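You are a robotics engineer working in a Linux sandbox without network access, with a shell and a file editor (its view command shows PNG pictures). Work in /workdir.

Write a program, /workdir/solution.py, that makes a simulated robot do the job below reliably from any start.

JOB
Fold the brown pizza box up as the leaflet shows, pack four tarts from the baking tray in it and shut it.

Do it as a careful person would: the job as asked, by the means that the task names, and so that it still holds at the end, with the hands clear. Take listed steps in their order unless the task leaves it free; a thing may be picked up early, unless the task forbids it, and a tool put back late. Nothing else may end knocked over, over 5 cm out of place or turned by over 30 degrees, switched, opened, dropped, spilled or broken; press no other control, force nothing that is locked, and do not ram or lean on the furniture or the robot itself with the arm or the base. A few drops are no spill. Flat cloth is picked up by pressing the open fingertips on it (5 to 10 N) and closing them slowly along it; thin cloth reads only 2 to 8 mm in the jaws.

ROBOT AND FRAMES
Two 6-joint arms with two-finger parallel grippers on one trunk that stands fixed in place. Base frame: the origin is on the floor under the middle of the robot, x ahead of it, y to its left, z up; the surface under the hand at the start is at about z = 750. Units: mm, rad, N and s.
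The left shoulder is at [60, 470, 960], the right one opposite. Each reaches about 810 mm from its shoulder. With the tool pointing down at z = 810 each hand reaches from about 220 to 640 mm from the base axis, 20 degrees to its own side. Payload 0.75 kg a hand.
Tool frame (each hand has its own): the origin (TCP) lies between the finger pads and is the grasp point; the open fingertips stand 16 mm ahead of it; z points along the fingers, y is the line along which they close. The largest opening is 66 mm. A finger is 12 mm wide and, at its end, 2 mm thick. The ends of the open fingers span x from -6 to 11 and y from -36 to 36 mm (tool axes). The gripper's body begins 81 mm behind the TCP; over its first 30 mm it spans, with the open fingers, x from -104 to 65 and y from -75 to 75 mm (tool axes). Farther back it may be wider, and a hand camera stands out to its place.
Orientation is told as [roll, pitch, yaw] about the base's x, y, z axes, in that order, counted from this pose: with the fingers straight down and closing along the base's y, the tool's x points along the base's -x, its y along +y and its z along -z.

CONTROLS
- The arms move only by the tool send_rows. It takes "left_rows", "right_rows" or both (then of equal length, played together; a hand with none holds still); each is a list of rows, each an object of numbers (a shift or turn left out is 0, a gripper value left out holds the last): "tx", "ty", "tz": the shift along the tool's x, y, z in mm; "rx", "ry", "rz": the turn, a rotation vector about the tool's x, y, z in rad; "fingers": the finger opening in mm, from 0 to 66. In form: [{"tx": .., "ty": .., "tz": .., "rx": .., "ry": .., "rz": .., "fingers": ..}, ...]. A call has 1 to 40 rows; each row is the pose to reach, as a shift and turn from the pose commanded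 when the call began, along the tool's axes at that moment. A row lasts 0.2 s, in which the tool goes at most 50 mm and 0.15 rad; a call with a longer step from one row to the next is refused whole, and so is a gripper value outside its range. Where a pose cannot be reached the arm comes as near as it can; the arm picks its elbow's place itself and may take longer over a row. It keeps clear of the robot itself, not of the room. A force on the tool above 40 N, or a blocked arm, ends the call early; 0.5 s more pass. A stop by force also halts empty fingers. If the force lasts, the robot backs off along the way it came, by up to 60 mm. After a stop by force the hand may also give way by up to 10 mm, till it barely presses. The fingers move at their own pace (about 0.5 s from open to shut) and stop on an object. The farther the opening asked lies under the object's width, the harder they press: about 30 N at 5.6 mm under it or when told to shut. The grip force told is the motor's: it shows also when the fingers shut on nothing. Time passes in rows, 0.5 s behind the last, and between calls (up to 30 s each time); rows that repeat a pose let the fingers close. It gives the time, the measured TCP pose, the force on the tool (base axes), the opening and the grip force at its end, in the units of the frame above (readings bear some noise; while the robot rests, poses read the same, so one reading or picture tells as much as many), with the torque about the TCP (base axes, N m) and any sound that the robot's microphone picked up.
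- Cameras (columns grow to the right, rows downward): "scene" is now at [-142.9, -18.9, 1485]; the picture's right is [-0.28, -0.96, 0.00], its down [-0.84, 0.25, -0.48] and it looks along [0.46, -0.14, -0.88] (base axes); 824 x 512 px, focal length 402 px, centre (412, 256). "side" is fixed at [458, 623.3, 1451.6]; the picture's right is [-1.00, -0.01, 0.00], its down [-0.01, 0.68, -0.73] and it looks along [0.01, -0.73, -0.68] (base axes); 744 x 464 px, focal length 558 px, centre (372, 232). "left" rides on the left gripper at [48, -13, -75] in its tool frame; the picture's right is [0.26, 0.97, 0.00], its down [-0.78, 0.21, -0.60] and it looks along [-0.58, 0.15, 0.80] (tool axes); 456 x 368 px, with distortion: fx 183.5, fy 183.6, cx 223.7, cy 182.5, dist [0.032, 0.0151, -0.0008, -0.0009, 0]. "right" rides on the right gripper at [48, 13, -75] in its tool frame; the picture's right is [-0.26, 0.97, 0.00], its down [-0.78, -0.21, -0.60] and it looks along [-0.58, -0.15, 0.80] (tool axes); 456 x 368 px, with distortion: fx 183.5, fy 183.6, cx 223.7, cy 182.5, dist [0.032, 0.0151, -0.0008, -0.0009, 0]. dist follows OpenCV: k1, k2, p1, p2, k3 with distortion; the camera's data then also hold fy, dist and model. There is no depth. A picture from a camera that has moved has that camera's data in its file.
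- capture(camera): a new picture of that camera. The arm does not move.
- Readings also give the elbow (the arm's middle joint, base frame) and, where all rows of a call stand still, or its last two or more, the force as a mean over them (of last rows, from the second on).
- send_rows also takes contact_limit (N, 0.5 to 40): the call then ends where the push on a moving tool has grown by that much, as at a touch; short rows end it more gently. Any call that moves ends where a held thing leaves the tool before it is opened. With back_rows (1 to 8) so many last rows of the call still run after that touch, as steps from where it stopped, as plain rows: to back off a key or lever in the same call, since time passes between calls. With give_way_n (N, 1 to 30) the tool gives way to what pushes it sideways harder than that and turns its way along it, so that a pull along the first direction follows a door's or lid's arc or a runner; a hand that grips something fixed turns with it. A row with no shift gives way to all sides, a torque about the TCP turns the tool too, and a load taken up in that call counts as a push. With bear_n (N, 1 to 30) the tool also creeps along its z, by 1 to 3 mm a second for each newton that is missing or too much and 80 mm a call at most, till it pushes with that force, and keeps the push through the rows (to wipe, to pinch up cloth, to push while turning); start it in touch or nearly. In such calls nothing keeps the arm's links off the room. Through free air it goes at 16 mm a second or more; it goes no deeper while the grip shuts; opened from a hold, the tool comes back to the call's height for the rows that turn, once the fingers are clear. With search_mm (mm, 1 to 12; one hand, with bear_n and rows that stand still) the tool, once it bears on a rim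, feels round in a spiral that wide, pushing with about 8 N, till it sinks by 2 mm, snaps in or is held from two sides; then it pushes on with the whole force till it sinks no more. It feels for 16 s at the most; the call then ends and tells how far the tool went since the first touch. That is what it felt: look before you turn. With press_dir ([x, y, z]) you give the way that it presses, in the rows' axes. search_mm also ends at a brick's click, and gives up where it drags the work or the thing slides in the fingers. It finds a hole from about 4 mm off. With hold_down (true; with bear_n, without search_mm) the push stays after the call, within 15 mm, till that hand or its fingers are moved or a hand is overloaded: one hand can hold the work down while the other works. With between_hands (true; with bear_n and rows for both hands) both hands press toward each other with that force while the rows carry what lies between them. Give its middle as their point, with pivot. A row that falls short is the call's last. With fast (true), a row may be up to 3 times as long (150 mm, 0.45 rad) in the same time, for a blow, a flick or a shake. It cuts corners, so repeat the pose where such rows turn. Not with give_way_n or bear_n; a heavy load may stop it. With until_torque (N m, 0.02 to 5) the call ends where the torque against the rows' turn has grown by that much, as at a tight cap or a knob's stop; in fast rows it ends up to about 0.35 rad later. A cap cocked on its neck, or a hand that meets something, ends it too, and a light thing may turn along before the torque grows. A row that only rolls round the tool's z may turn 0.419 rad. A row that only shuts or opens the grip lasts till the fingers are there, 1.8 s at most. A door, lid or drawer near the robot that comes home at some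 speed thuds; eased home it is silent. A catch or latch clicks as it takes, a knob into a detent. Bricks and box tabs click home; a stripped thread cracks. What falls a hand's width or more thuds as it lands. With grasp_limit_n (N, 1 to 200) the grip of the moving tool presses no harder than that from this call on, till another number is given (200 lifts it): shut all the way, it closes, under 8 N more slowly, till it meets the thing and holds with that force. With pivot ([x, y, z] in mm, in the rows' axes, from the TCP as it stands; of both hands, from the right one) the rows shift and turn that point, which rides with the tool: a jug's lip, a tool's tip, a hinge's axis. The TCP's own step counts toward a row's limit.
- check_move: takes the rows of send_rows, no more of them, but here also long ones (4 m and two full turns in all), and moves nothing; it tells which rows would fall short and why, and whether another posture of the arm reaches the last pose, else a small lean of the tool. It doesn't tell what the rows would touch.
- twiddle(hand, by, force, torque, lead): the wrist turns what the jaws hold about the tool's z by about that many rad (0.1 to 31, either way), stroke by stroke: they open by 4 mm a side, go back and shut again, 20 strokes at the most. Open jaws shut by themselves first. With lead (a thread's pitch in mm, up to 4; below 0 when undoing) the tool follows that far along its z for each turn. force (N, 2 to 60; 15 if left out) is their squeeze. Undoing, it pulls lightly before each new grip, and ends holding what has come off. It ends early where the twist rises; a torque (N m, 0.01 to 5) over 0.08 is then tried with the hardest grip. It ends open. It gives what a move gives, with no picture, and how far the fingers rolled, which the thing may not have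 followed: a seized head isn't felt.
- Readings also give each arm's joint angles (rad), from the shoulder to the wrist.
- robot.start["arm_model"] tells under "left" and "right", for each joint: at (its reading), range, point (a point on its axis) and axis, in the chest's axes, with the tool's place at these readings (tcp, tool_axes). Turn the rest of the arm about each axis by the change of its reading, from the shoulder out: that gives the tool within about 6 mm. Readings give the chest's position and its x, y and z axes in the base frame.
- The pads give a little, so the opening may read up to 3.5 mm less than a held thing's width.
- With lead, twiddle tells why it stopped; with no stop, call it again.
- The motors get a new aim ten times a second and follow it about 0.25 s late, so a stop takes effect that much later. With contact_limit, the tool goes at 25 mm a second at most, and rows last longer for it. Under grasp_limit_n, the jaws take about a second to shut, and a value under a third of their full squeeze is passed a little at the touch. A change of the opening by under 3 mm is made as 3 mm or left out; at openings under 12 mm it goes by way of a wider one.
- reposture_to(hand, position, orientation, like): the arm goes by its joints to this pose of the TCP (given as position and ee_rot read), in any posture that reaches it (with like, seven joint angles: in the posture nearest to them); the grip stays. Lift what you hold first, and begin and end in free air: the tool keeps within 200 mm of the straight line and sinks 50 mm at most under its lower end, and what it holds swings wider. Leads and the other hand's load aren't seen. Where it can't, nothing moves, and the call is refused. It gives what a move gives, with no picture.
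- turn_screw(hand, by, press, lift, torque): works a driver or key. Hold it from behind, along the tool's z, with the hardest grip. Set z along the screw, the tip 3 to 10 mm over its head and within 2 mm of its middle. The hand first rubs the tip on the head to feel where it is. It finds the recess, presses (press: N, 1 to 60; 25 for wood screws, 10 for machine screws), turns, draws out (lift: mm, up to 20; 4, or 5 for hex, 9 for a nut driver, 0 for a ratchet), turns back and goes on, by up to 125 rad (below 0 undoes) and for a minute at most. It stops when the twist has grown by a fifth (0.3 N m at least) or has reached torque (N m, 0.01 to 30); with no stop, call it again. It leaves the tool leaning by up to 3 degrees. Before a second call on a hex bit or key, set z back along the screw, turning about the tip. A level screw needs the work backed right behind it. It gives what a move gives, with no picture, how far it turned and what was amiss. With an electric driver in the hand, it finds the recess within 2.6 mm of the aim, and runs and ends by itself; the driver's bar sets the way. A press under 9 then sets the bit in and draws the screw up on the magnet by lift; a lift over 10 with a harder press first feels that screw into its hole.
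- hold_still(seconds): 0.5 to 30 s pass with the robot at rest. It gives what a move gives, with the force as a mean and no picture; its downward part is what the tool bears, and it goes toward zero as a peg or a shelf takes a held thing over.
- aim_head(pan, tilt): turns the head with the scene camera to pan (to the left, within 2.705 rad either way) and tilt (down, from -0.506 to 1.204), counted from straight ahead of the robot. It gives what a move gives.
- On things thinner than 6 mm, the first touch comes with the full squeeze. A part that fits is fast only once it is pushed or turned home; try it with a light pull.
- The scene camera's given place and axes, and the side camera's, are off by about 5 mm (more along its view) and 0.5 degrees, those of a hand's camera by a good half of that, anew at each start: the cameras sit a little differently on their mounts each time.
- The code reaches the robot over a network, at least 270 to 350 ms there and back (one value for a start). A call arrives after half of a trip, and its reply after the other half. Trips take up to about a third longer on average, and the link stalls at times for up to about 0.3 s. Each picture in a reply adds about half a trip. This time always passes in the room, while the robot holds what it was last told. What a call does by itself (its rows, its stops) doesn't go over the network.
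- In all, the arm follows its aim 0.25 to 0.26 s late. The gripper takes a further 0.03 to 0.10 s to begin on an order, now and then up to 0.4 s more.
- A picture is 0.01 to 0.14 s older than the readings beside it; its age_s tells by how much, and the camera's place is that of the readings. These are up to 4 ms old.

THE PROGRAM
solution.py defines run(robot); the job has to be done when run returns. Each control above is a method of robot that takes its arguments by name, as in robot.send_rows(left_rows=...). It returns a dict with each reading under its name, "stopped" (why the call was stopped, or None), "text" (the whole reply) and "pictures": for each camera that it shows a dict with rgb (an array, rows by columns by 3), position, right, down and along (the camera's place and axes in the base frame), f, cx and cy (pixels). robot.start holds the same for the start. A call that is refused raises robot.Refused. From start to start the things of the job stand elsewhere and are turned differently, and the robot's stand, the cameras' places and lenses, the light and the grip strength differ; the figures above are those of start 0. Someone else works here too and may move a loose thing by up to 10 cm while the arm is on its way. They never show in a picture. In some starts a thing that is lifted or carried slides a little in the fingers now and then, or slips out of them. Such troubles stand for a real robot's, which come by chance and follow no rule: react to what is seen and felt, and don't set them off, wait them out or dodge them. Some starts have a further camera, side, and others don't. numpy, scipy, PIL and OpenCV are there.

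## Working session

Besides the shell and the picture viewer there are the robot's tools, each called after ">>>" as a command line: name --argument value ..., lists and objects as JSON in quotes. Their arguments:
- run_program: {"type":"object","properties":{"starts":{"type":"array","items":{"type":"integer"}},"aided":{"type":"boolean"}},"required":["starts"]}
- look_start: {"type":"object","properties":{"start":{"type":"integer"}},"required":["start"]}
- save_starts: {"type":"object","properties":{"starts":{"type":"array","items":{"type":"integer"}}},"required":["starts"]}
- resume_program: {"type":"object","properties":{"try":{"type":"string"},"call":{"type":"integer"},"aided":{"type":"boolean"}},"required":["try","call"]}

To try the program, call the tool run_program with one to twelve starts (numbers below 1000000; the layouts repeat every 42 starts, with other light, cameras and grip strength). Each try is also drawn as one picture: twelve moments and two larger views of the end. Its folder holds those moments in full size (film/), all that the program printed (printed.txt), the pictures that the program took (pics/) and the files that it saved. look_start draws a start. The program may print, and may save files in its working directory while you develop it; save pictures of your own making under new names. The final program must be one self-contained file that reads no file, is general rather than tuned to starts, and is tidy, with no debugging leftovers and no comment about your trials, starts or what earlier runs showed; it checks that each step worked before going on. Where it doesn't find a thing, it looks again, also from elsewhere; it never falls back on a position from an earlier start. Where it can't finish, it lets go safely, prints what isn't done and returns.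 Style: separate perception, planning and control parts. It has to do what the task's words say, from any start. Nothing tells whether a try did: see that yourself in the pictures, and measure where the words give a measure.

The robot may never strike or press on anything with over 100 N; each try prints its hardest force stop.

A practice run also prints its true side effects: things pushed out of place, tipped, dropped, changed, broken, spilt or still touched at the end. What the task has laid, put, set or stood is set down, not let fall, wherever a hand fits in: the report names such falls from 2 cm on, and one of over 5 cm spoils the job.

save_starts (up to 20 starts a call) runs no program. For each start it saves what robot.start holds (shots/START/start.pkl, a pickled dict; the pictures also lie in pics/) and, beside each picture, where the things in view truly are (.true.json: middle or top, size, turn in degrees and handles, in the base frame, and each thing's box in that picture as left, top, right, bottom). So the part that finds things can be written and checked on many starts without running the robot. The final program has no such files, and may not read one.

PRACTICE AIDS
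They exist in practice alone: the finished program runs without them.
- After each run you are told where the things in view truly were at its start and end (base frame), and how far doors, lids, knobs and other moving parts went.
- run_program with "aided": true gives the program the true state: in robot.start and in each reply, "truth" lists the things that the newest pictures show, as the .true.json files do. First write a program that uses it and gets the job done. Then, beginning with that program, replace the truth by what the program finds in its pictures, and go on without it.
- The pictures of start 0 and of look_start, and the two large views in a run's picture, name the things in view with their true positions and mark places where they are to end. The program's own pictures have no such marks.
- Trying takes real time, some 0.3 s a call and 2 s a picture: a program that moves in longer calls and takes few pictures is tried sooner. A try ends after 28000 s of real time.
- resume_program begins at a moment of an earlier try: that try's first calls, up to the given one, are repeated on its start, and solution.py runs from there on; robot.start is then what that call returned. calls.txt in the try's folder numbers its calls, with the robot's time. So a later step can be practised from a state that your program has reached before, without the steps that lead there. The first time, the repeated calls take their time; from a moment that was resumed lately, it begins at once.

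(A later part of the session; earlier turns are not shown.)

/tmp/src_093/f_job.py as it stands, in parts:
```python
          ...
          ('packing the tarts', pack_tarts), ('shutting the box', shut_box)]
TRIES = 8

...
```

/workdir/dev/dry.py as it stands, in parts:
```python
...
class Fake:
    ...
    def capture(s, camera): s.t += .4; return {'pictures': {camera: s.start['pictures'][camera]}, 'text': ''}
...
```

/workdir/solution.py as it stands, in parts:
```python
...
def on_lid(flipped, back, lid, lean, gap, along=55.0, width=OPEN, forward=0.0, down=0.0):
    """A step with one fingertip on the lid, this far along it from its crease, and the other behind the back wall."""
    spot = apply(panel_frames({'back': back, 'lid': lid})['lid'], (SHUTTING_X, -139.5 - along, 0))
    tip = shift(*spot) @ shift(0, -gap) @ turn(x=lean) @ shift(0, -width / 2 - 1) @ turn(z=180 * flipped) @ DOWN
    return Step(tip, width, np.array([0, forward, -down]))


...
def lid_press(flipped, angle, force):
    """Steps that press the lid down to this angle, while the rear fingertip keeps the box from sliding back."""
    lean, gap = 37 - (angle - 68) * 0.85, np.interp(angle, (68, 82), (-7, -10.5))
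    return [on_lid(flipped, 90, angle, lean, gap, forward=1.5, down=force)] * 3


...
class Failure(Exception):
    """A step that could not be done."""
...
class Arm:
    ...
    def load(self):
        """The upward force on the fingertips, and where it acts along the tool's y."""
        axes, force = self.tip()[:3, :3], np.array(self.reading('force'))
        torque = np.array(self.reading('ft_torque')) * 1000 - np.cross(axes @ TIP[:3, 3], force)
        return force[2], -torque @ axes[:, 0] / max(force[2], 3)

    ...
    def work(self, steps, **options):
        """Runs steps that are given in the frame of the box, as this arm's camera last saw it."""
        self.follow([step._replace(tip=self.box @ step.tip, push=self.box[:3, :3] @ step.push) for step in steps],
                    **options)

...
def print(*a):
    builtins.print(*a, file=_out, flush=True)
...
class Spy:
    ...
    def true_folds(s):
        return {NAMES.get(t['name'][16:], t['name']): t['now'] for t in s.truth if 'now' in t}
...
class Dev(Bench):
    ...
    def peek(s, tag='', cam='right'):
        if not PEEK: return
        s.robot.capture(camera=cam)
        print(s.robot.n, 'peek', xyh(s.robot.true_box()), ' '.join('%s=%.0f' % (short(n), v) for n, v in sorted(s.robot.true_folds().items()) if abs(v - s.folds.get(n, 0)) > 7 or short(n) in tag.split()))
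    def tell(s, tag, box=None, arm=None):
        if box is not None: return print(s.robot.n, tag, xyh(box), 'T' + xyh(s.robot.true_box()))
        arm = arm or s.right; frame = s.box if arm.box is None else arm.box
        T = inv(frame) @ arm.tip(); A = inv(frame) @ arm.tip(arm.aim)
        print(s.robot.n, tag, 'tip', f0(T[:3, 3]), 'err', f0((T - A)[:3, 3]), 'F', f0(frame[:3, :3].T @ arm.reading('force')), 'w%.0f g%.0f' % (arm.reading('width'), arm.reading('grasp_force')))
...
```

```bash
cd /workdir; sed -n '/^def stop_box/,/^def find_things/p' src/f_job.py; sed -n '/^def on_lid/,$p' src/d_plan.py | head -120
```

```text
def stop_box(bench):
    """The left hand sets its fingertips before the front wall, so that the box cannot slide forward."""
    arm, shape = bench.left, bench.shape
    bench.hover(arm, box_stop(150, 90).tip, 10, 0.0)
    arm.work([box_stop(125, 60), box_stop(110, 38), box_stop(104, 32), box_stop(104, 32)])
    arm.true_up()
    arm.work([box_stop(y, 32) for y in (99, 95, 93, 93)])
    bench.shape = shape
    bench.overview(6)


def lower_lid(bench, flipped):
    """The right hand levers the lid down till its flap hangs before the front wall, and keeps it there."""
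    arm, steps = bench.right, lowering(flipped, bench.folds)
    bench.move(arm, arm.box @ shift(0, -55, 60) @ steps[0].tip)
    arm.work([Step(shift(0, -5 - 0.8 * rise, rise) @ steps[0].tip, steps[0].fingers) for rise in (40, 20, 0, 0)])
    arm.true_up()
    bench.expect(LID_LET_GO)
    arm.work(steps, contact_limit=22)
    arm.work(lid_press(flipped, 68, 3))
    bench.tell('lowered'); bench.peek('back lid flap fw nw top', 'left')  #D


def tuck_flap(bench, flipped):
    """The left hand bends the flap in over the front wall, farther after a setback,
    and the right one presses it down behind that wall."""
    left, right = bench.left, bench.right
    left.work([box_stop(102, 32), box_stop(120, 38), box_stop(145, 60), box_stop(160, 100)])
    left.travel(left.box @ FRONT_VIEW, OPEN)
    bench.expect([HALF_SHUT, {}])
    bench.look(left, 5)
    bench.expect(LID_LET_GO)
    left.box = left.box @ shift(y=-2.0 * min(bench.setbacks, 2))
    near, push = guiding(bench.folds)
    left.work(near)
    left.true_up()
    left.work(push)
    bench.tell('guided', arm=left); bench.peek('back lid flap fw nw top', 'left')  #D
    right.work(lid_press(flipped, 76, 4) + lid_press(flipped, 80, 6) + lid_press(flipped, 82, 9) * 2)
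    right.work(lid_press(flipped, 82, 13) * 2)
    bench.tell('harder'); bench.peek('back lid flap fw nw top', 'left')  #D
    left.work([fence(*place) for place in ((76, 63, 3), (76, 70, 2), (80, 74, 0), (95, 78), (120, 90))]
              + [Step(FRONT_VIEW, OPEN)] * 3)
    bench.tell('left'); bench.peek('back lid flap fw nw top', 'left')  #D


def press_lid(bench, flipped):
    """The right hand presses the lid home and leaves it; the left one sees whether it stays."""
    arm = bench.right
    for steps in (lid_press(flipped, 86, 5), lid_press(flipped, 90, 6) + lid_press(flipped, 90, 9) * 2):
        arm.work(steps)
        bench.tell('home')  #D
        if (arm.tip() - arm.tip(arm.aim))[2, 3] > 5:
            raise Failure('the flap is caught on the front wall')
    end = on_lid(flipped, 90, 90, 18, 0).tip
    arm.work([Step(shift(0, y, z) @ end) for y, z in ((0, 3), (-3, 10), (-12, 30), (-30, 70), (-40, 120))])
    arm.wait(5)
    bench.look(bench.left, 5)
    if bench.angle('back', 'lid') < 170:
        raise Failure('the lid does not stay shut')


# ==========================================================================
# The job
# ==========================================================================

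def repeat(action, measure, marks, trouble):
    """Repeats an action till the measure passes its mark; there is one mark for each time that it is taken."""
    for mark in marks[:-1]:
        if measure() > mark:
            return
        action()
    if measure() <= marks[-1]:
        raise Failure(trouble)


def find_things(bench):
def on_lid(flipped, back, lid, lean, gap, along=55.0, width=OPEN, forward=0.0, down=0.0):
    """A step with one fingertip on the lid, this far along it from its crease, and the other behind the back wall."""
    spot = apply(panel_frames({'back': back, 'lid': lid})['lid'], (SHUTTING_X, -139.5 - along, 0))
    tip = shift(*spot) @ shift(0, -gap) @ turn(x=lean) @ shift(0, -width / 2 - 1) @ turn(z=180 * flipped) @ DOWN
    return Step(tip, width, np.array([0, forward, -down]))


def lowering(flipped, folds):
    """Steps that push the back wall upright, which keeps the wings off the ears,
    and then bring the lid down till its flap hangs before the front wall."""
    back, lid = folds['back'], min(folds['lid'], 44)
    way = np.array([(back, lid, 52, 25, 20, 26, 0, 0), (back, lid, 52, 0, 20, 26, 0, 0),
                    (70, lid + 6, 54, -2, 18, 28, 2.5, 0), (90, lid + 9, 54, -3, 18, 30, 4.5, 0.5),
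                    (90, 58, 45, -3, 38, 50, 4.5, 2), (90, 68, 37, -3, 55, OPEN, 3, 3)])
    return [on_lid(flipped, *(a + share * (b - a))) for a, b in zip(way, way[1:]) for share in np.linspace(0, 1, 6)[1:]]


def lid_press(flipped, angle, force):
    """Steps that press the lid down to this angle, while the rear fingertip keeps the box from sliding back."""
    lean, gap = 37 - (angle - 68) * 0.85, np.interp(angle, (68, 82), (-7, -10.5))
    return [on_lid(flipped, 90, angle, lean, gap, forward=1.5, down=force)] * 3


def box_stop(y, z):
    """The left hand's shut fingertips before the front wall, with the hand leaning away from the lid."""
    return Step(shift(SHUTTING_X, y + 2, z) @ turn(x=-38) @ DOWN, 0.0)


def fence(y, z, push=0.0):
    """The narrow side of the left hand's shut fingers as a nearly upright fence that begins at this place."""
    tip = shift(SHUTTING_X, y, z) @ turn(y=-18) @ turn(x=-24) @ shift(y=5) @ turn(z=-90) @ DOWN
    return Step(tip, 0.0, np.array([0, -push, 0]))


def guiding(folds):
    """Steps that lead before the hanging flap's edge, and those that push it in over the front wall."""
    z = max(apply(panel_frames(folds)['flap'], (0, -350, 0))[2] - 8, WALL + 22)
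    way = [(104, z, 0), (97, z - 3, 1), (91, z - 7, 2), (91, z - 7, 2), (84, z - 11, 2.5), (79, z - 14, 3),
           (76, z - 16, 3), (76, z - 16, 3), (76, 63, 3), (76, 58, 3), (76, 58, 3)]
    return [fence(y, z) for y in (135, 120, 114, 114)], [fence(*place) for place in way]


# ---- the tarts ----

TARTS = 4
TART_PLACES = [(-31, -25), (31, -25), (31, 36), (-31, 36)]
TART_IN_BOX = CARD + TART_HEIGHT
TART_CARRIED, TART_OVER_WALL = TART_HEIGHT + 32, TART_HEIGHT + 60


def tart_grip(middle, yaw, lean=0.0):
    """The tip frame that holds a tart by its rim, given the middle of its top."""
    return shift(*middle) @ turn(z=yaw) @ turn(y=-lean) @ DOWN @ shift(z=14)


def in_box(box, tart):
    return np.abs(apply(inv(box), tart)[:2]).max() < 80


def beside_box(box, tart):
    x, y, _ = apply(inv(box), tart)
    return y > 105 or (y > -60 and abs(x) > 105)


def clear_yaw(box, tart, yaw):
    """The hand's yaw for a tart: close to the box, its fingers must shut along the wall."""
    x, y, _ = np.abs(apply(inv(box), tart))
    return yaw if max(x, y) > 145 else heading(box) + math.copysign(90, yaw) * (y > x)


def free_place(packed):
    """The next place in the box, given the places of the tarts that are in it."""
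    def gap(place):
        return min([np.linalg.norm(tart[:2] - place) for tart in packed], default=np.inf)

    spare = [(x, y) for y in range(-35, 46, 5) for x in range(-45, 46, 5)]
    return next((place for place in TART_PLACES if gap(place) > 2 * TART_RADIUS + 2), None) or max(spare, key=gap)


def handover_places(box, edge, tray_places, tarts):
    """Where a tart can be put down for the other hand (base frame): free places on the tray, then on the table."""
    table = [np.array([x, y, TABLE + TART_HEIGHT]) for x in np.arange(edge + 35, 560, 10) for y in range(-110, 140, 10)]
    table = [place for place in table if all(np.linalg.norm(place - other) > 100 for other in tray_places)]
    table.sort(key=lambda place: np.linalg.norm(place[:2] - (380, -20)))
    return [place for place in tray_places + table
            if apply(inv(box), place)[1] > 148 and all(np.linalg.norm(place - tart) > 70 for tart in tarts)]


def straight(a, b, fingers=None, pace=18.0):
    change = untwist(inv(a) @ b)
    count = int(max(np.linalg.norm(change[:3]) / pace, np.linalg.norm(change[3:]) / 6)) + 1
    return [Step(blend(a, b, share), fingers) for share in np.arange(1, count + 1) / count]
```

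```bash
cd /workdir; ls runs/095_start524 runs/095_start524/pics | head -30; ls runs/095_start524/pics | tail -5; cat /tmp/ends.py; cat /tmp/fin.py; grep -n "true_folds" -A22 dev/*.py | head -70
```

```text
runs/095_start524:
calls.txt
film
film.png
pics
printed.txt
solution.py

runs/095_start524/pics:
000_left.json
000_left.png
000_right.json
000_right.png
000_scene.json
000_scene.png
000_side.json
000_side.png
007_scene.json
007_scene.png
009_right.json
009_right.png
012_right.json
012_right.png
015_right.json
015_right.png
017_right.json
017_right.png
032_right.json
032_right.png
034_right.json
715_right.png
724_left.json
724_left.png
734_left.json
734_left.png
import glob, sys
from PIL import Image, ImageDraw
run=sys.argv[1]
dirs=sorted(glob.glob(f'/workdir/runs/{run}_start*'))
W,H=400,230
M=Image.new('RGB',(W*4,2*H*((len(dirs)+3)//4)))
for i,d in enumerate(dirs):
    f=sorted(glob.glob(d+'/pics/*left.png'),key=lambda p:int(p.split('/')[-1].split('_')[0]))[-1]
    im=Image.open(f).convert('RGB').crop((90,90,330,228)).resize((W,H),Image.LANCZOS); ImageDraw.Draw(im).text((5,5),d.split('start')[-1],fill='yellow')
    M.paste(im,(i%4*W,i//4*2*H))
    f=sorted(glob.glob(d+'/pics/*right.png'),key=lambda p:int(p.split('/')[-1].split('_')[0]))[-2]
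    im=Image.open(f).convert('RGB').crop((48,30,408,237)).resize((W,H),Image.LANCZOS)
    M.paste(im,(i%4*W,i//4*2*H+H))
M.save('/tmp/ends.png')
import glob, pickle, sys, re
for d in sorted(glob.glob(f'/workdir/runs/{sys.argv[1]}_*')):
    L = pickle.load(open(d + '/log.pkl', 'rb'))['looks']
    txt = open(d + '/out.txt').read()
    calls = {int(m[1]): int(m[2]) for m in re.finditer(r'== stage (\d) .* call (\d+)', txt)}
    def last(name, upto):
        v = [l['truth'][name] for l in L if l['n'] <= upto and name in l['truth']]
        return '%3.0f' % v[-1] if v else '  ?'
    def est(name, upto): return '%3.0f' % [l['after'][1].get(name, 0) for l in L if l['n'] <= upto][-1]
    c = calls.get(8, 9999)
    print(d.split('_')[-1], 'pre', ' '.join(f'{n[:1]+n.split()[-1][:1]}={last(n, c)}({est(n, c).strip()})' for n in ('near wing', 'far wing', 'flap', 'back', 'lid')), ' end', ' '.join(f'{n[:1]+n.split()[-1][:1]}={last(n, 9999)}({est(n, 9999).strip()})' for n in ('near wing', 'far wing', 'flap', 'back', 'lid')), 'shuts', txt.count(' lowered '), 'tips', txt.count(' tipped '))
dev/harness.py:25:    def true_folds(s):
dev/harness.py-26-        return {NAMES.get(t['name'][16:], t['name']): t['now'] for t in s.truth if 'now' in t}
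dev/harness.py-27-    def true_box(s):
dev/harness.py-28-        b = [t for t in s.truth if t['name'] == 'brown pizza box']
dev/harness.py-29-        return shift(b[0]['centre'][0], b[0]['centre'][1], 750) @ turn(z=b[0]['yaw'] - 180) if b else None
dev/harness.py-30-    def true_tarts(s): return [np.array(t['centre']) for t in s.truth if t['name'] == 'tart']
dev/harness.py-31-def xyh(b): return f0([*b[:2, 3], heading(b)]) if b is not None else ''
dev/harness.py-32-class Dev(Bench):
dev/harness.py-33-    def look(s, arm, spread=8.0):
dev/harness.py-34-        before = dict(box=s.box, shape=dict(s.shape.__dict__), cal=pickle.dumps(arm.calibration.__dict__ | {'chain': None}), guesses=s.guesses, spread=spread, joints=arm.joints(), arm=arm.name, width=arm.reading('width'))
dev/harness.py-35-        folds = dict(s.folds)
dev/harness.py-36-        try:
dev/harness.py-37-            fit = Bench.look(s, arm, spread)
dev/harness.py-38-        finally:
dev/harness.py:39:            LOOKS.append(dict(before, n=s.robot.n, pic=s.robot.last['pictures'].get(arm.name), truth=s.robot.true_folds(), tbox=s.robot.true_box(), after=(s.box, dict(s.folds)), mount=arm.calibration.mount))
dev/harness.py:40:        tf = s.robot.true_folds()
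dev/harness.py-41-        names = [n for n in PANELS if abs(s.folds.get(n, 0) - tf.get(n, s.folds.get(n, 0))) > 7 or abs(s.folds.get(n, 0) - folds.get(n, 0)) > 3]
dev/harness.py-42-        print(s.robot.n, 'look%s %d/%d s%.0f' % (arm.name[0].upper(), fit.matched, fit.missed, fit.surprise), xyh(s.box), 'z%.0f' % (s.box[2, 3] - 750), 'T' + xyh(s.robot.true_box()),
dev/harness.py-43-              ' '.join('%s=%.0f(%s)' % (short(n), s.folds.get(n, 0), '%.0f' % tf[n] if n in tf else '?') for n in names))
dev/harness.py-44-        return fit
dev/harness.py-45-    def peek(s, tag='', cam='right'):
dev/harness.py-46-        if not PEEK: return
dev/harness.py-47-        s.robot.capture(camera=cam)
dev/harness.py:48:        print(s.robot.n, 'peek', xyh(s.robot.true_box()), ' '.join('%s=%.0f' % (short(n), v) for n, v in sorted(s.robot.true_folds().items()) if abs(v - s.folds.get(n, 0)) > 7 or short(n) in tag.split()))
dev/harness.py-49-    def tell(s, tag, box=None, arm=None):
dev/harness.py-50-        if box is not None: return print(s.robot.n, tag, xyh(box), 'T' + xyh(s.robot.true_box()))
dev/harness.py-51-        arm = arm or s.right; frame = s.box if arm.box is None else arm.box
dev/harness.py-52-        T = inv(frame) @ arm.tip(); A = inv(frame) @ arm.tip(arm.aim)
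dev/harness.py-53-        print(s.robot.n, tag, 'tip', f0(T[:3, 3]), 'err', f0((T - A)[:3, 3]), 'F', f0(frame[:3, :3].T @ arm.reading('force')), 'w%.0f g%.0f' % (arm.reading('width'), arm.reading('grasp_force')))
dev/harness.py-54-    def tips(s, p, tag):
dev/harness.py-55-        R = s.right; C = R.box @ p.crease; T = inv(C) @ R.tip(); w = R.reading('width')
dev/harness.py-56-        a, b = apply(T, [(0, -p.sign * w / 2, 0), (0, p.sign * w / 2, 0)])
dev/harness.py-57-        print(s.robot.n, tag, 'in', f0(a[1:]), '/%.0f' % p.inset, 'out', f0(b[1:]), 'w%.0f g%.0f' % (w, R.reading('grasp_force')), 'F', f0(C[:3, :3].T @ R.reading('force')))
dev/harness.py-58-    def tell_tart(s, arm, near, tart):
dev/harness.py-59-        T = s.robot.true_tarts()
dev/harness.py-60-        print(s.robot.n, 'tart', arm.name, f0(near[:2]), None if tart is None else f1(tart[:2]), 'T' + f0(min(T, key=lambda t: np.linalg.norm(t - near))) if T else '', SC[-6:]); SC.clear()
dev/harness.py-61-    def tell_packed(s):
dev/harness.py-62-        b = s.robot.true_box()
dev/harness.py-63-        print(s.robot.n, 'packed', *[f0(t[:2]) for t in s.packed], SC[-6:], 'T', *[f0(apply(inv(b), t)) for t in s.robot.true_tarts() if b is not None]); SC.clear()
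dev/harness.py-64-    def tell_trouble(s, e):
dev/harness.py-65-        print(s.robot.n, 'TROUBLE', str(e)[:150], ' < '.join('%s:%d' % (f.name, f.lineno) for f in traceback.extract_tb(e.__traceback__)[::-1] if f.name not in ('carry_out', 'repeat', '<lambda>', 'send', 'follow', 'work')))
dev/harness.py-66-        s.peek('', 'scene'); s.troubles = getattr(s, 'troubles', 0) + 1
dev/harness.py-67-        if s.troubles >= MAX_TROUBLES: raise KeyboardInterrupt
dev/harness.py-68-    def save(s, name):
dev/harness.py-69-        arms = {a.name: {k: v for k, v in a.__dict__.items() if k not in ('robot', 'chain', 'calibration', 'reply', 'other')} | {'reply': {k: v for k, v in a.reply.items() if k not in ('pictures', 'truth', 'arm_model', 'text')}, 'chain': a.chain.__dict__,
dev/harness.py-70-                'calibration': {k: v for k, v in a.calibration.__dict__.items() if k != 'chain'}} for a in (s.right, s.left)}
--
dev/harness_old.py:25:    def true_folds(s):
dev/harness_old.py-26-        return {NAMES.get(t['name'][16:], t['name']): t['now'] for t in s.truth if 'now' in t}
dev/harness_old.py-27-    def true_box(s):
dev/harness_old.py-28-        b = [t for t in s.truth if t['name'] == 'brown pizza box']
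dev/harness_old.py-29-        return shift(b[0]['centre'][0], b[0]['centre'][1], 750) @ turn(z=b[0]['yaw'] - 180) if b else None
dev/harness_old.py-30-LOOKS, MOVES, SEEN = [], [], set()
dev/harness_old.py-31-class Dev(Job):
dev/harness_old.py-32-    def look(s, *a, **k):
dev/harness_old.py-33-        arm = k.get('arm') or s.right
dev/harness_old.py-34-        before = dict(box=s.box, folds=dict(s.folds), shape=dict(s.shape.__dict__), cal=pickle.dumps(arm.calibration.__dict__ | {'chain': None}), a=a, k={x: y for x, y in k.items() if x != 'arm'}, joints=arm.joints(), arm=arm.name)
dev/harness_old.py-35-        t = time.time()
dev/harness_old.py-36-        try:
dev/harness_old.py-37-            fit = Job.look(s, *a, **k)
dev/harness_old.py-38-        finally:
dev/harness_old.py:39:            LOOKS.append(dict(before, n=s.robot.n, pic=s.robot.last['pictures'].get(arm.name), truth=s.robot.true_folds(), tbox=s.robot.true_box(), after=(s.box, dict(s.folds))))
dev/harness_old.py:40:        tf = s.robot.true_folds(); tb = s.robot.true_box()
dev/harness_old.py-41-        names = [n for n in PANELS if abs(s.folds.get(n, 0) - tf.get(n, s.folds.get(n, 0))) > 4.5 or abs(s.folds.get(n, 0) - before['folds'].get(n, 0)) > 2.5]
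dev/harness_old.py-42-        print(s.robot.n, 'look %d/%d' % (fit.matched, fit.missed), 'box', f1([*s.box[:3, 3], heading(s.box)]), 'T' + f1([*tb[:2, 3], heading(tb)]) if tb is not None else '',
dev/harness_old.py-43-              ' '.join('%s=%.0f(%s)' % (short(n), s.folds.get(n, 0), '%.0f' % tf[n] if n in tf else '?') for n in names))
dev/harness_old.py-44-        if CHEAT:
dev/harness_old.py-45-            for n in tf:
dev/harness_old.py-46-                if abs(tf[n] - s.folds.get(n, 0)) > 6: s.shape = s.shape.guessing({n: tf[n]}, 3.0)
dev/harness_old.py-47-        return fit
```

```bash
cd /workdir; for r in 085 087 092 096; do python3 /tmp/fin.py $r 2>&1 | sed 's/ pre .* end / end /'; done; grep -h " home " runs/096_*/out.txt runs/092_*/out.txt | head -50
```

```text
start105 end nw=  0(0) fw=  0(0) ff=  0(0) bb= -0(0) ll=  0(0) shuts 0 tips 0
start85 end nw=  0(0) fw=  0(0) ff=  0(0) bb= -0(0) ll=  0(0) shuts 0 tips 0
start90 end nw=  0(0) fw=  0(0) ff=  0(0) bb= -0(0) ll=  0(0) shuts 0 tips 0
start95 end nw=  0(0) fw=  0(0) ff=  0(0) bb= -0(0) ll=  0(0) shuts 0 tips 0
start100 end nw= 88(88) fw= 88(89) ff= 85(87) bb= 88(94) ll= 94(88) shuts 1 tips 1
start103 end nw= 88(87) fw= 88(89) ff= 85(87) bb= 87(98) ll= 94(81) shuts 1 tips 1
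start104 end nw= 88(91) fw= 88(90) ff= 84(87) bb= 87(98) ll= 94(94) shuts 1 tips 1
start106 end nw= 88(92) fw= 88(89) ff= 85(91) bb= 87(99) ll= 94(90) shuts 1 tips 2
start56 end nw= 88(88) fw= 87(88) ff= 86(87) bb= 87(97) ll= 93(82) shuts 1 tips 1
start86 end nw= 88(91) fw= 88(88) ff= 85(87) bb= 88(97) ll= 94(82) shuts 1 tips 1
start88 end nw= 88(91) fw= 89(90) ff= 83(92) bb= 88(97) ll= 95(93) shuts 1 tips 1
start92 end nw= 88(90) fw= 88(88) ff= 86(87) bb= 87(96) ll= 94(83) shuts 1 tips 1
start94 end nw= 88(87) fw= 88(87) ff= 88(87) bb= 86(93) ll= 81(101) shuts 1 tips 1
start95 end nw= 88(90) fw= 88(89) ff= 84(86) bb= 88(95) ll= 95(94) shuts 1 tips 2
start96 end nw= 88(88) fw= 89(90) ff= 84(90) bb= 88(99) ll= 94(95) shuts 1 tips 1
start99 end nw= 88(91) fw= 88(88) ff= 84(92) bb= 88(99) ll= 94(89) shuts 1 tips 1
start108 end nw= 88(92) fw= 88(89) ff= 85(60) bb= 88(97) ll= 95(81) shuts 1 tips 1
start110 end nw= 88(90) fw= 88(89) ff= 85(88) bb= 88(99) ll= 95(83) shuts 1 tips 1
start112 end nw= 88(87) fw= 87(88) ff= 86(53) bb= 87(98) ll= 94(80) shuts 1 tips 1
start113 end nw= 88(90) fw= 89(91) ff= 86(88) bb= 87(97) ll= 94(81) shuts 1 tips 1
start115 end nw= 88(89) fw= 88(90) ff= 85(88) bb= 87(97) ll= 67(82) shuts 1 tips 1
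start126 end nw= 88(91) fw= 87(87) ff= 85(87) bb= 88(91) ll= 94(91) shuts 1 tips 2
start127 end nw= 88(87) fw= 88(88) ff= 86(87) bb= 87(93) ll= 93(90) shuts 1 tips 2
start129 end nw= 88(88) fw= 88(90) ff= 86(87) bb= 87(95) ll= 93(84) shuts 1 tips 1
start133 end nw= 88(91) fw= 88(88) ff= 84(58) bb= 88(97) ll= 95(82) shuts 1 tips 2
start135 end nw= 88(88) fw= 88(90) ff= 86(87) bb= 88(94) ll= 94(93) shuts 1 tips 1
start139 end nw= 88(88) fw= 88(89) ff= 85(87) bb= 88(93) ll= 94(88) shuts 1 tips 1
start143 end nw= 87(92) fw= 88(88) ff= 55(56) bb= 42(44) ll= 38(37) shuts 0 tips 2
start423 end nw= 88(89) fw= 88(91) ff= 88(87) bb= 87(94) ll= 92(82) shuts 1 tips 2
start524 end nw= 88(88) fw= 88(90) ff= 85(56) bb= 88(98) ll= 94(80) shuts 1 tips 2
start526 end nw= 88(89) fw= 88(89) ff= 85(88) bb= 88(98) ll= 95(81) shuts 1 tips 2
start530 end nw= 88(89) fw= 87(89) ff= 85(87) bb= 88(97) ll= 95(82) shuts 1 tips 1
start531 end nw= 88(89) fw= 88(89) ff= 86(87) bb= 87(97) ll= 94(82) shuts 1 tips 1
start532 end nw= 88(89) fw= 88(89) ff= 88(88) bb= 87(97) ll= 92(81) shuts 1 tips 1
start533 end nw= 88(88) fw= 88(90) ff= 86(88) bb= 87(97) ll= 93(82) shuts 1 tips 1
start534 end nw=  0(0) fw=  0(0) ff=  0(0) bb=  0(0) ll= -0(0) shuts 0 tips 0
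start535 end nw= 88(91) fw= 89(90) ff= 85(87) bb= 87(93) ll= 94(91) shuts 1 tips 1
727 home tip [-21 -60 42] err [-1 -2 0] F [-2 -2 3] w66 g0
728 home tip [-21 -60 40] err [-1 -2 -0] F [0 -1 3] w66 g0
685 home tip [-19 -60 40] err [1 -2 -2] F [-2 -1 2] w66 g0
686 home tip [-20 -61 37] err [0 -2 -3] F [-1 -2 4] w66 g0
628 home tip [-22 -60 40] err [-2 -3 -2] F [-0 -1 0] w66 g0
629 home tip [-22 -61 38] err [-2 -2 -2] F [-0 -2 6] w66 g0
757 home tip [-23 -58 42] err [-3 -0 0] F [-2 -2 1] w66 g0
758 home tip [-23 -59 39] err [-3 -0 -1] F [-0 -1 3] w66 g0
676 home tip [-22 -58 44] err [-2 0 2] F [-2 -2 2] w66 g0
677 home tip [-24 -57 39] err [-4 1 -1] F [-1 -1 3] w66 g0
740 home tip [-23 -58 42] err [-3 0 0] F [-1 -2 3] w66 g0
741 home tip [-23 -58 40] err [-3 0 -0] F [1 0 3] w66 g0
610 home tip [-20 -60 44] err [0 -2 2] F [-1 -2 3] w66 g1
611 home tip [-22 -60 39] err [-2 -2 -1] F [-1 -2 2] w66 g0
732 home tip [-24 -60 41] err [-4 -2 -1] F [-1 -2 1] w66 g0
733 home tip [-24 -61 38] err [-4 -2 -2] F [-1 -1 3] w66 g0
680 home tip [-23 -59 42] err [-3 -1 -0] F [-3 -2 2] w65 g0
681 home tip [-24 -59 38] err [-4 -1 -2] F [0 -1 3] w65 g0
720 home tip [-23 -61 41] err [-3 -3 -1] F [-2 -3 4] w66 g0
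721 home tip [-23 -61 38] err [-3 -2 -3] F [0 -1 9] w66 g1
715 home tip [-21 -60 40] err [-1 -2 -2] F [0 -0 -0] w66 g0
716 home tip [-22 -61 38] err [-2 -3 -2] F [-1 -0 2] w66 g0
624 home tip [-23 -61 42] err [-3 -3 -1] F [-1 -3 3] w66 g0
625 home tip [-25 -61 38] err [-5 -3 -2] F [-0 -1 3] w66 g0
605 home tip [-21 -57 42] err [-1 1 -0] F [-2 -2 2] w66 g0
606 home tip [-22 -58 39] err [-2 1 -1] F [2 -1 3] w66 g0
656 home tip [-23 -60 40] err [-3 -3 -2] F [-2 -2 2] w66 g0
657 home tip [-22 -61 38] err [-2 -2 -2] F [-1 -3 7] w66 g0
626 home tip [-24 -54 43] err [-4 3 1] F [-1 -0 1] w66 g0
627 home tip [-25 -55 40] err [-5 3 -0] F [1 -0 3] w66 g0
730 home tip [-22 -59 42] err [-2 -1 0] F [-0 -1 3] w66 g0
731 home tip [-23 -60 39] err [-3 -2 -2] F [-0 -1 3] w66 g0
742 home tip [-24 -59 41] err [-4 -1 -1] F [-2 -2 1] w66 g0
743 home tip [-24 -59 38] err [-4 -0 -2] F [0 -2 3] w66 g0
657 home tip [-21 -58 41] err [-1 -0 -1] F [-1 -2 3] w66 g0
658 home tip [-21 -58 38] err [-1 -0 -2] F [-1 -1 6] w66 g0
681 home tip [-24 -59 40] err [-4 -1 -3] F [-0 -0 2] w66 g0
682 home tip [-24 -59 37] err [-4 -1 -3] F [0 -2 4] w66 g0
```

```bash
cd /workdir; python3 - <<'EOF'
import re
p='src/f_job.py'; s=open(p).read()
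old="""            raise Failure('the flap is caught on the front wall')
    end = on_lid(flipped, 90, 90, 18, 0).tip
"""
new="""            raise Failure('the flap is caught on the front wall')
    for angle in (92, 94, 96):
        if arm.load()[0] < 7:
            arm.work(lid_press(flipped, angle, 9))
            bench.tell('deeper'); bench.peek('back lid flap', 'left')  #D
    end = on_lid(flipped, 90, 90, 18, 0).tip
"""
assert s.count(old)==1; s=s.replace(old,new)
s=s.replace('"""The right hand presses the lid home and leaves it; the left one sees whether it stays."""','"""The right hand presses the lid till it feels it come home, and leaves it; the left one sees whether it stays."""')
s=s.replace('TRIES = 8','TRIES = 12')
open(p,'w').write(s)
EOF
cat > dev/z8.py <<'EOF'
def lid_log(s, tag):
    tf = {}
    for cam in ('left', 'right', 'scene'):
        s.robot.capture(camera=cam); tf |= s.robot.true_folds()
        if 'lid' in tf and 'back' in tf: break
    print('  LID', tag, [round(tf.get(k, -1), 1) for k in ('back', 'lid', 'flap', 'near wing', 'far wing')])
_press_lid = press_lid
def press_lid(bench, flipped):
    _press_lid(bench, flipped)
    lid_log(bench, 'after')
EOF
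python3 dev/build.py dev dev/z8.py PEEK=False MAX_TROUBLES=14; awk 'length>120' src/f_job.py | grep -v '#D'; python3 -m py_compile solution.py && echo ok
```

```text
13:28
ok
```

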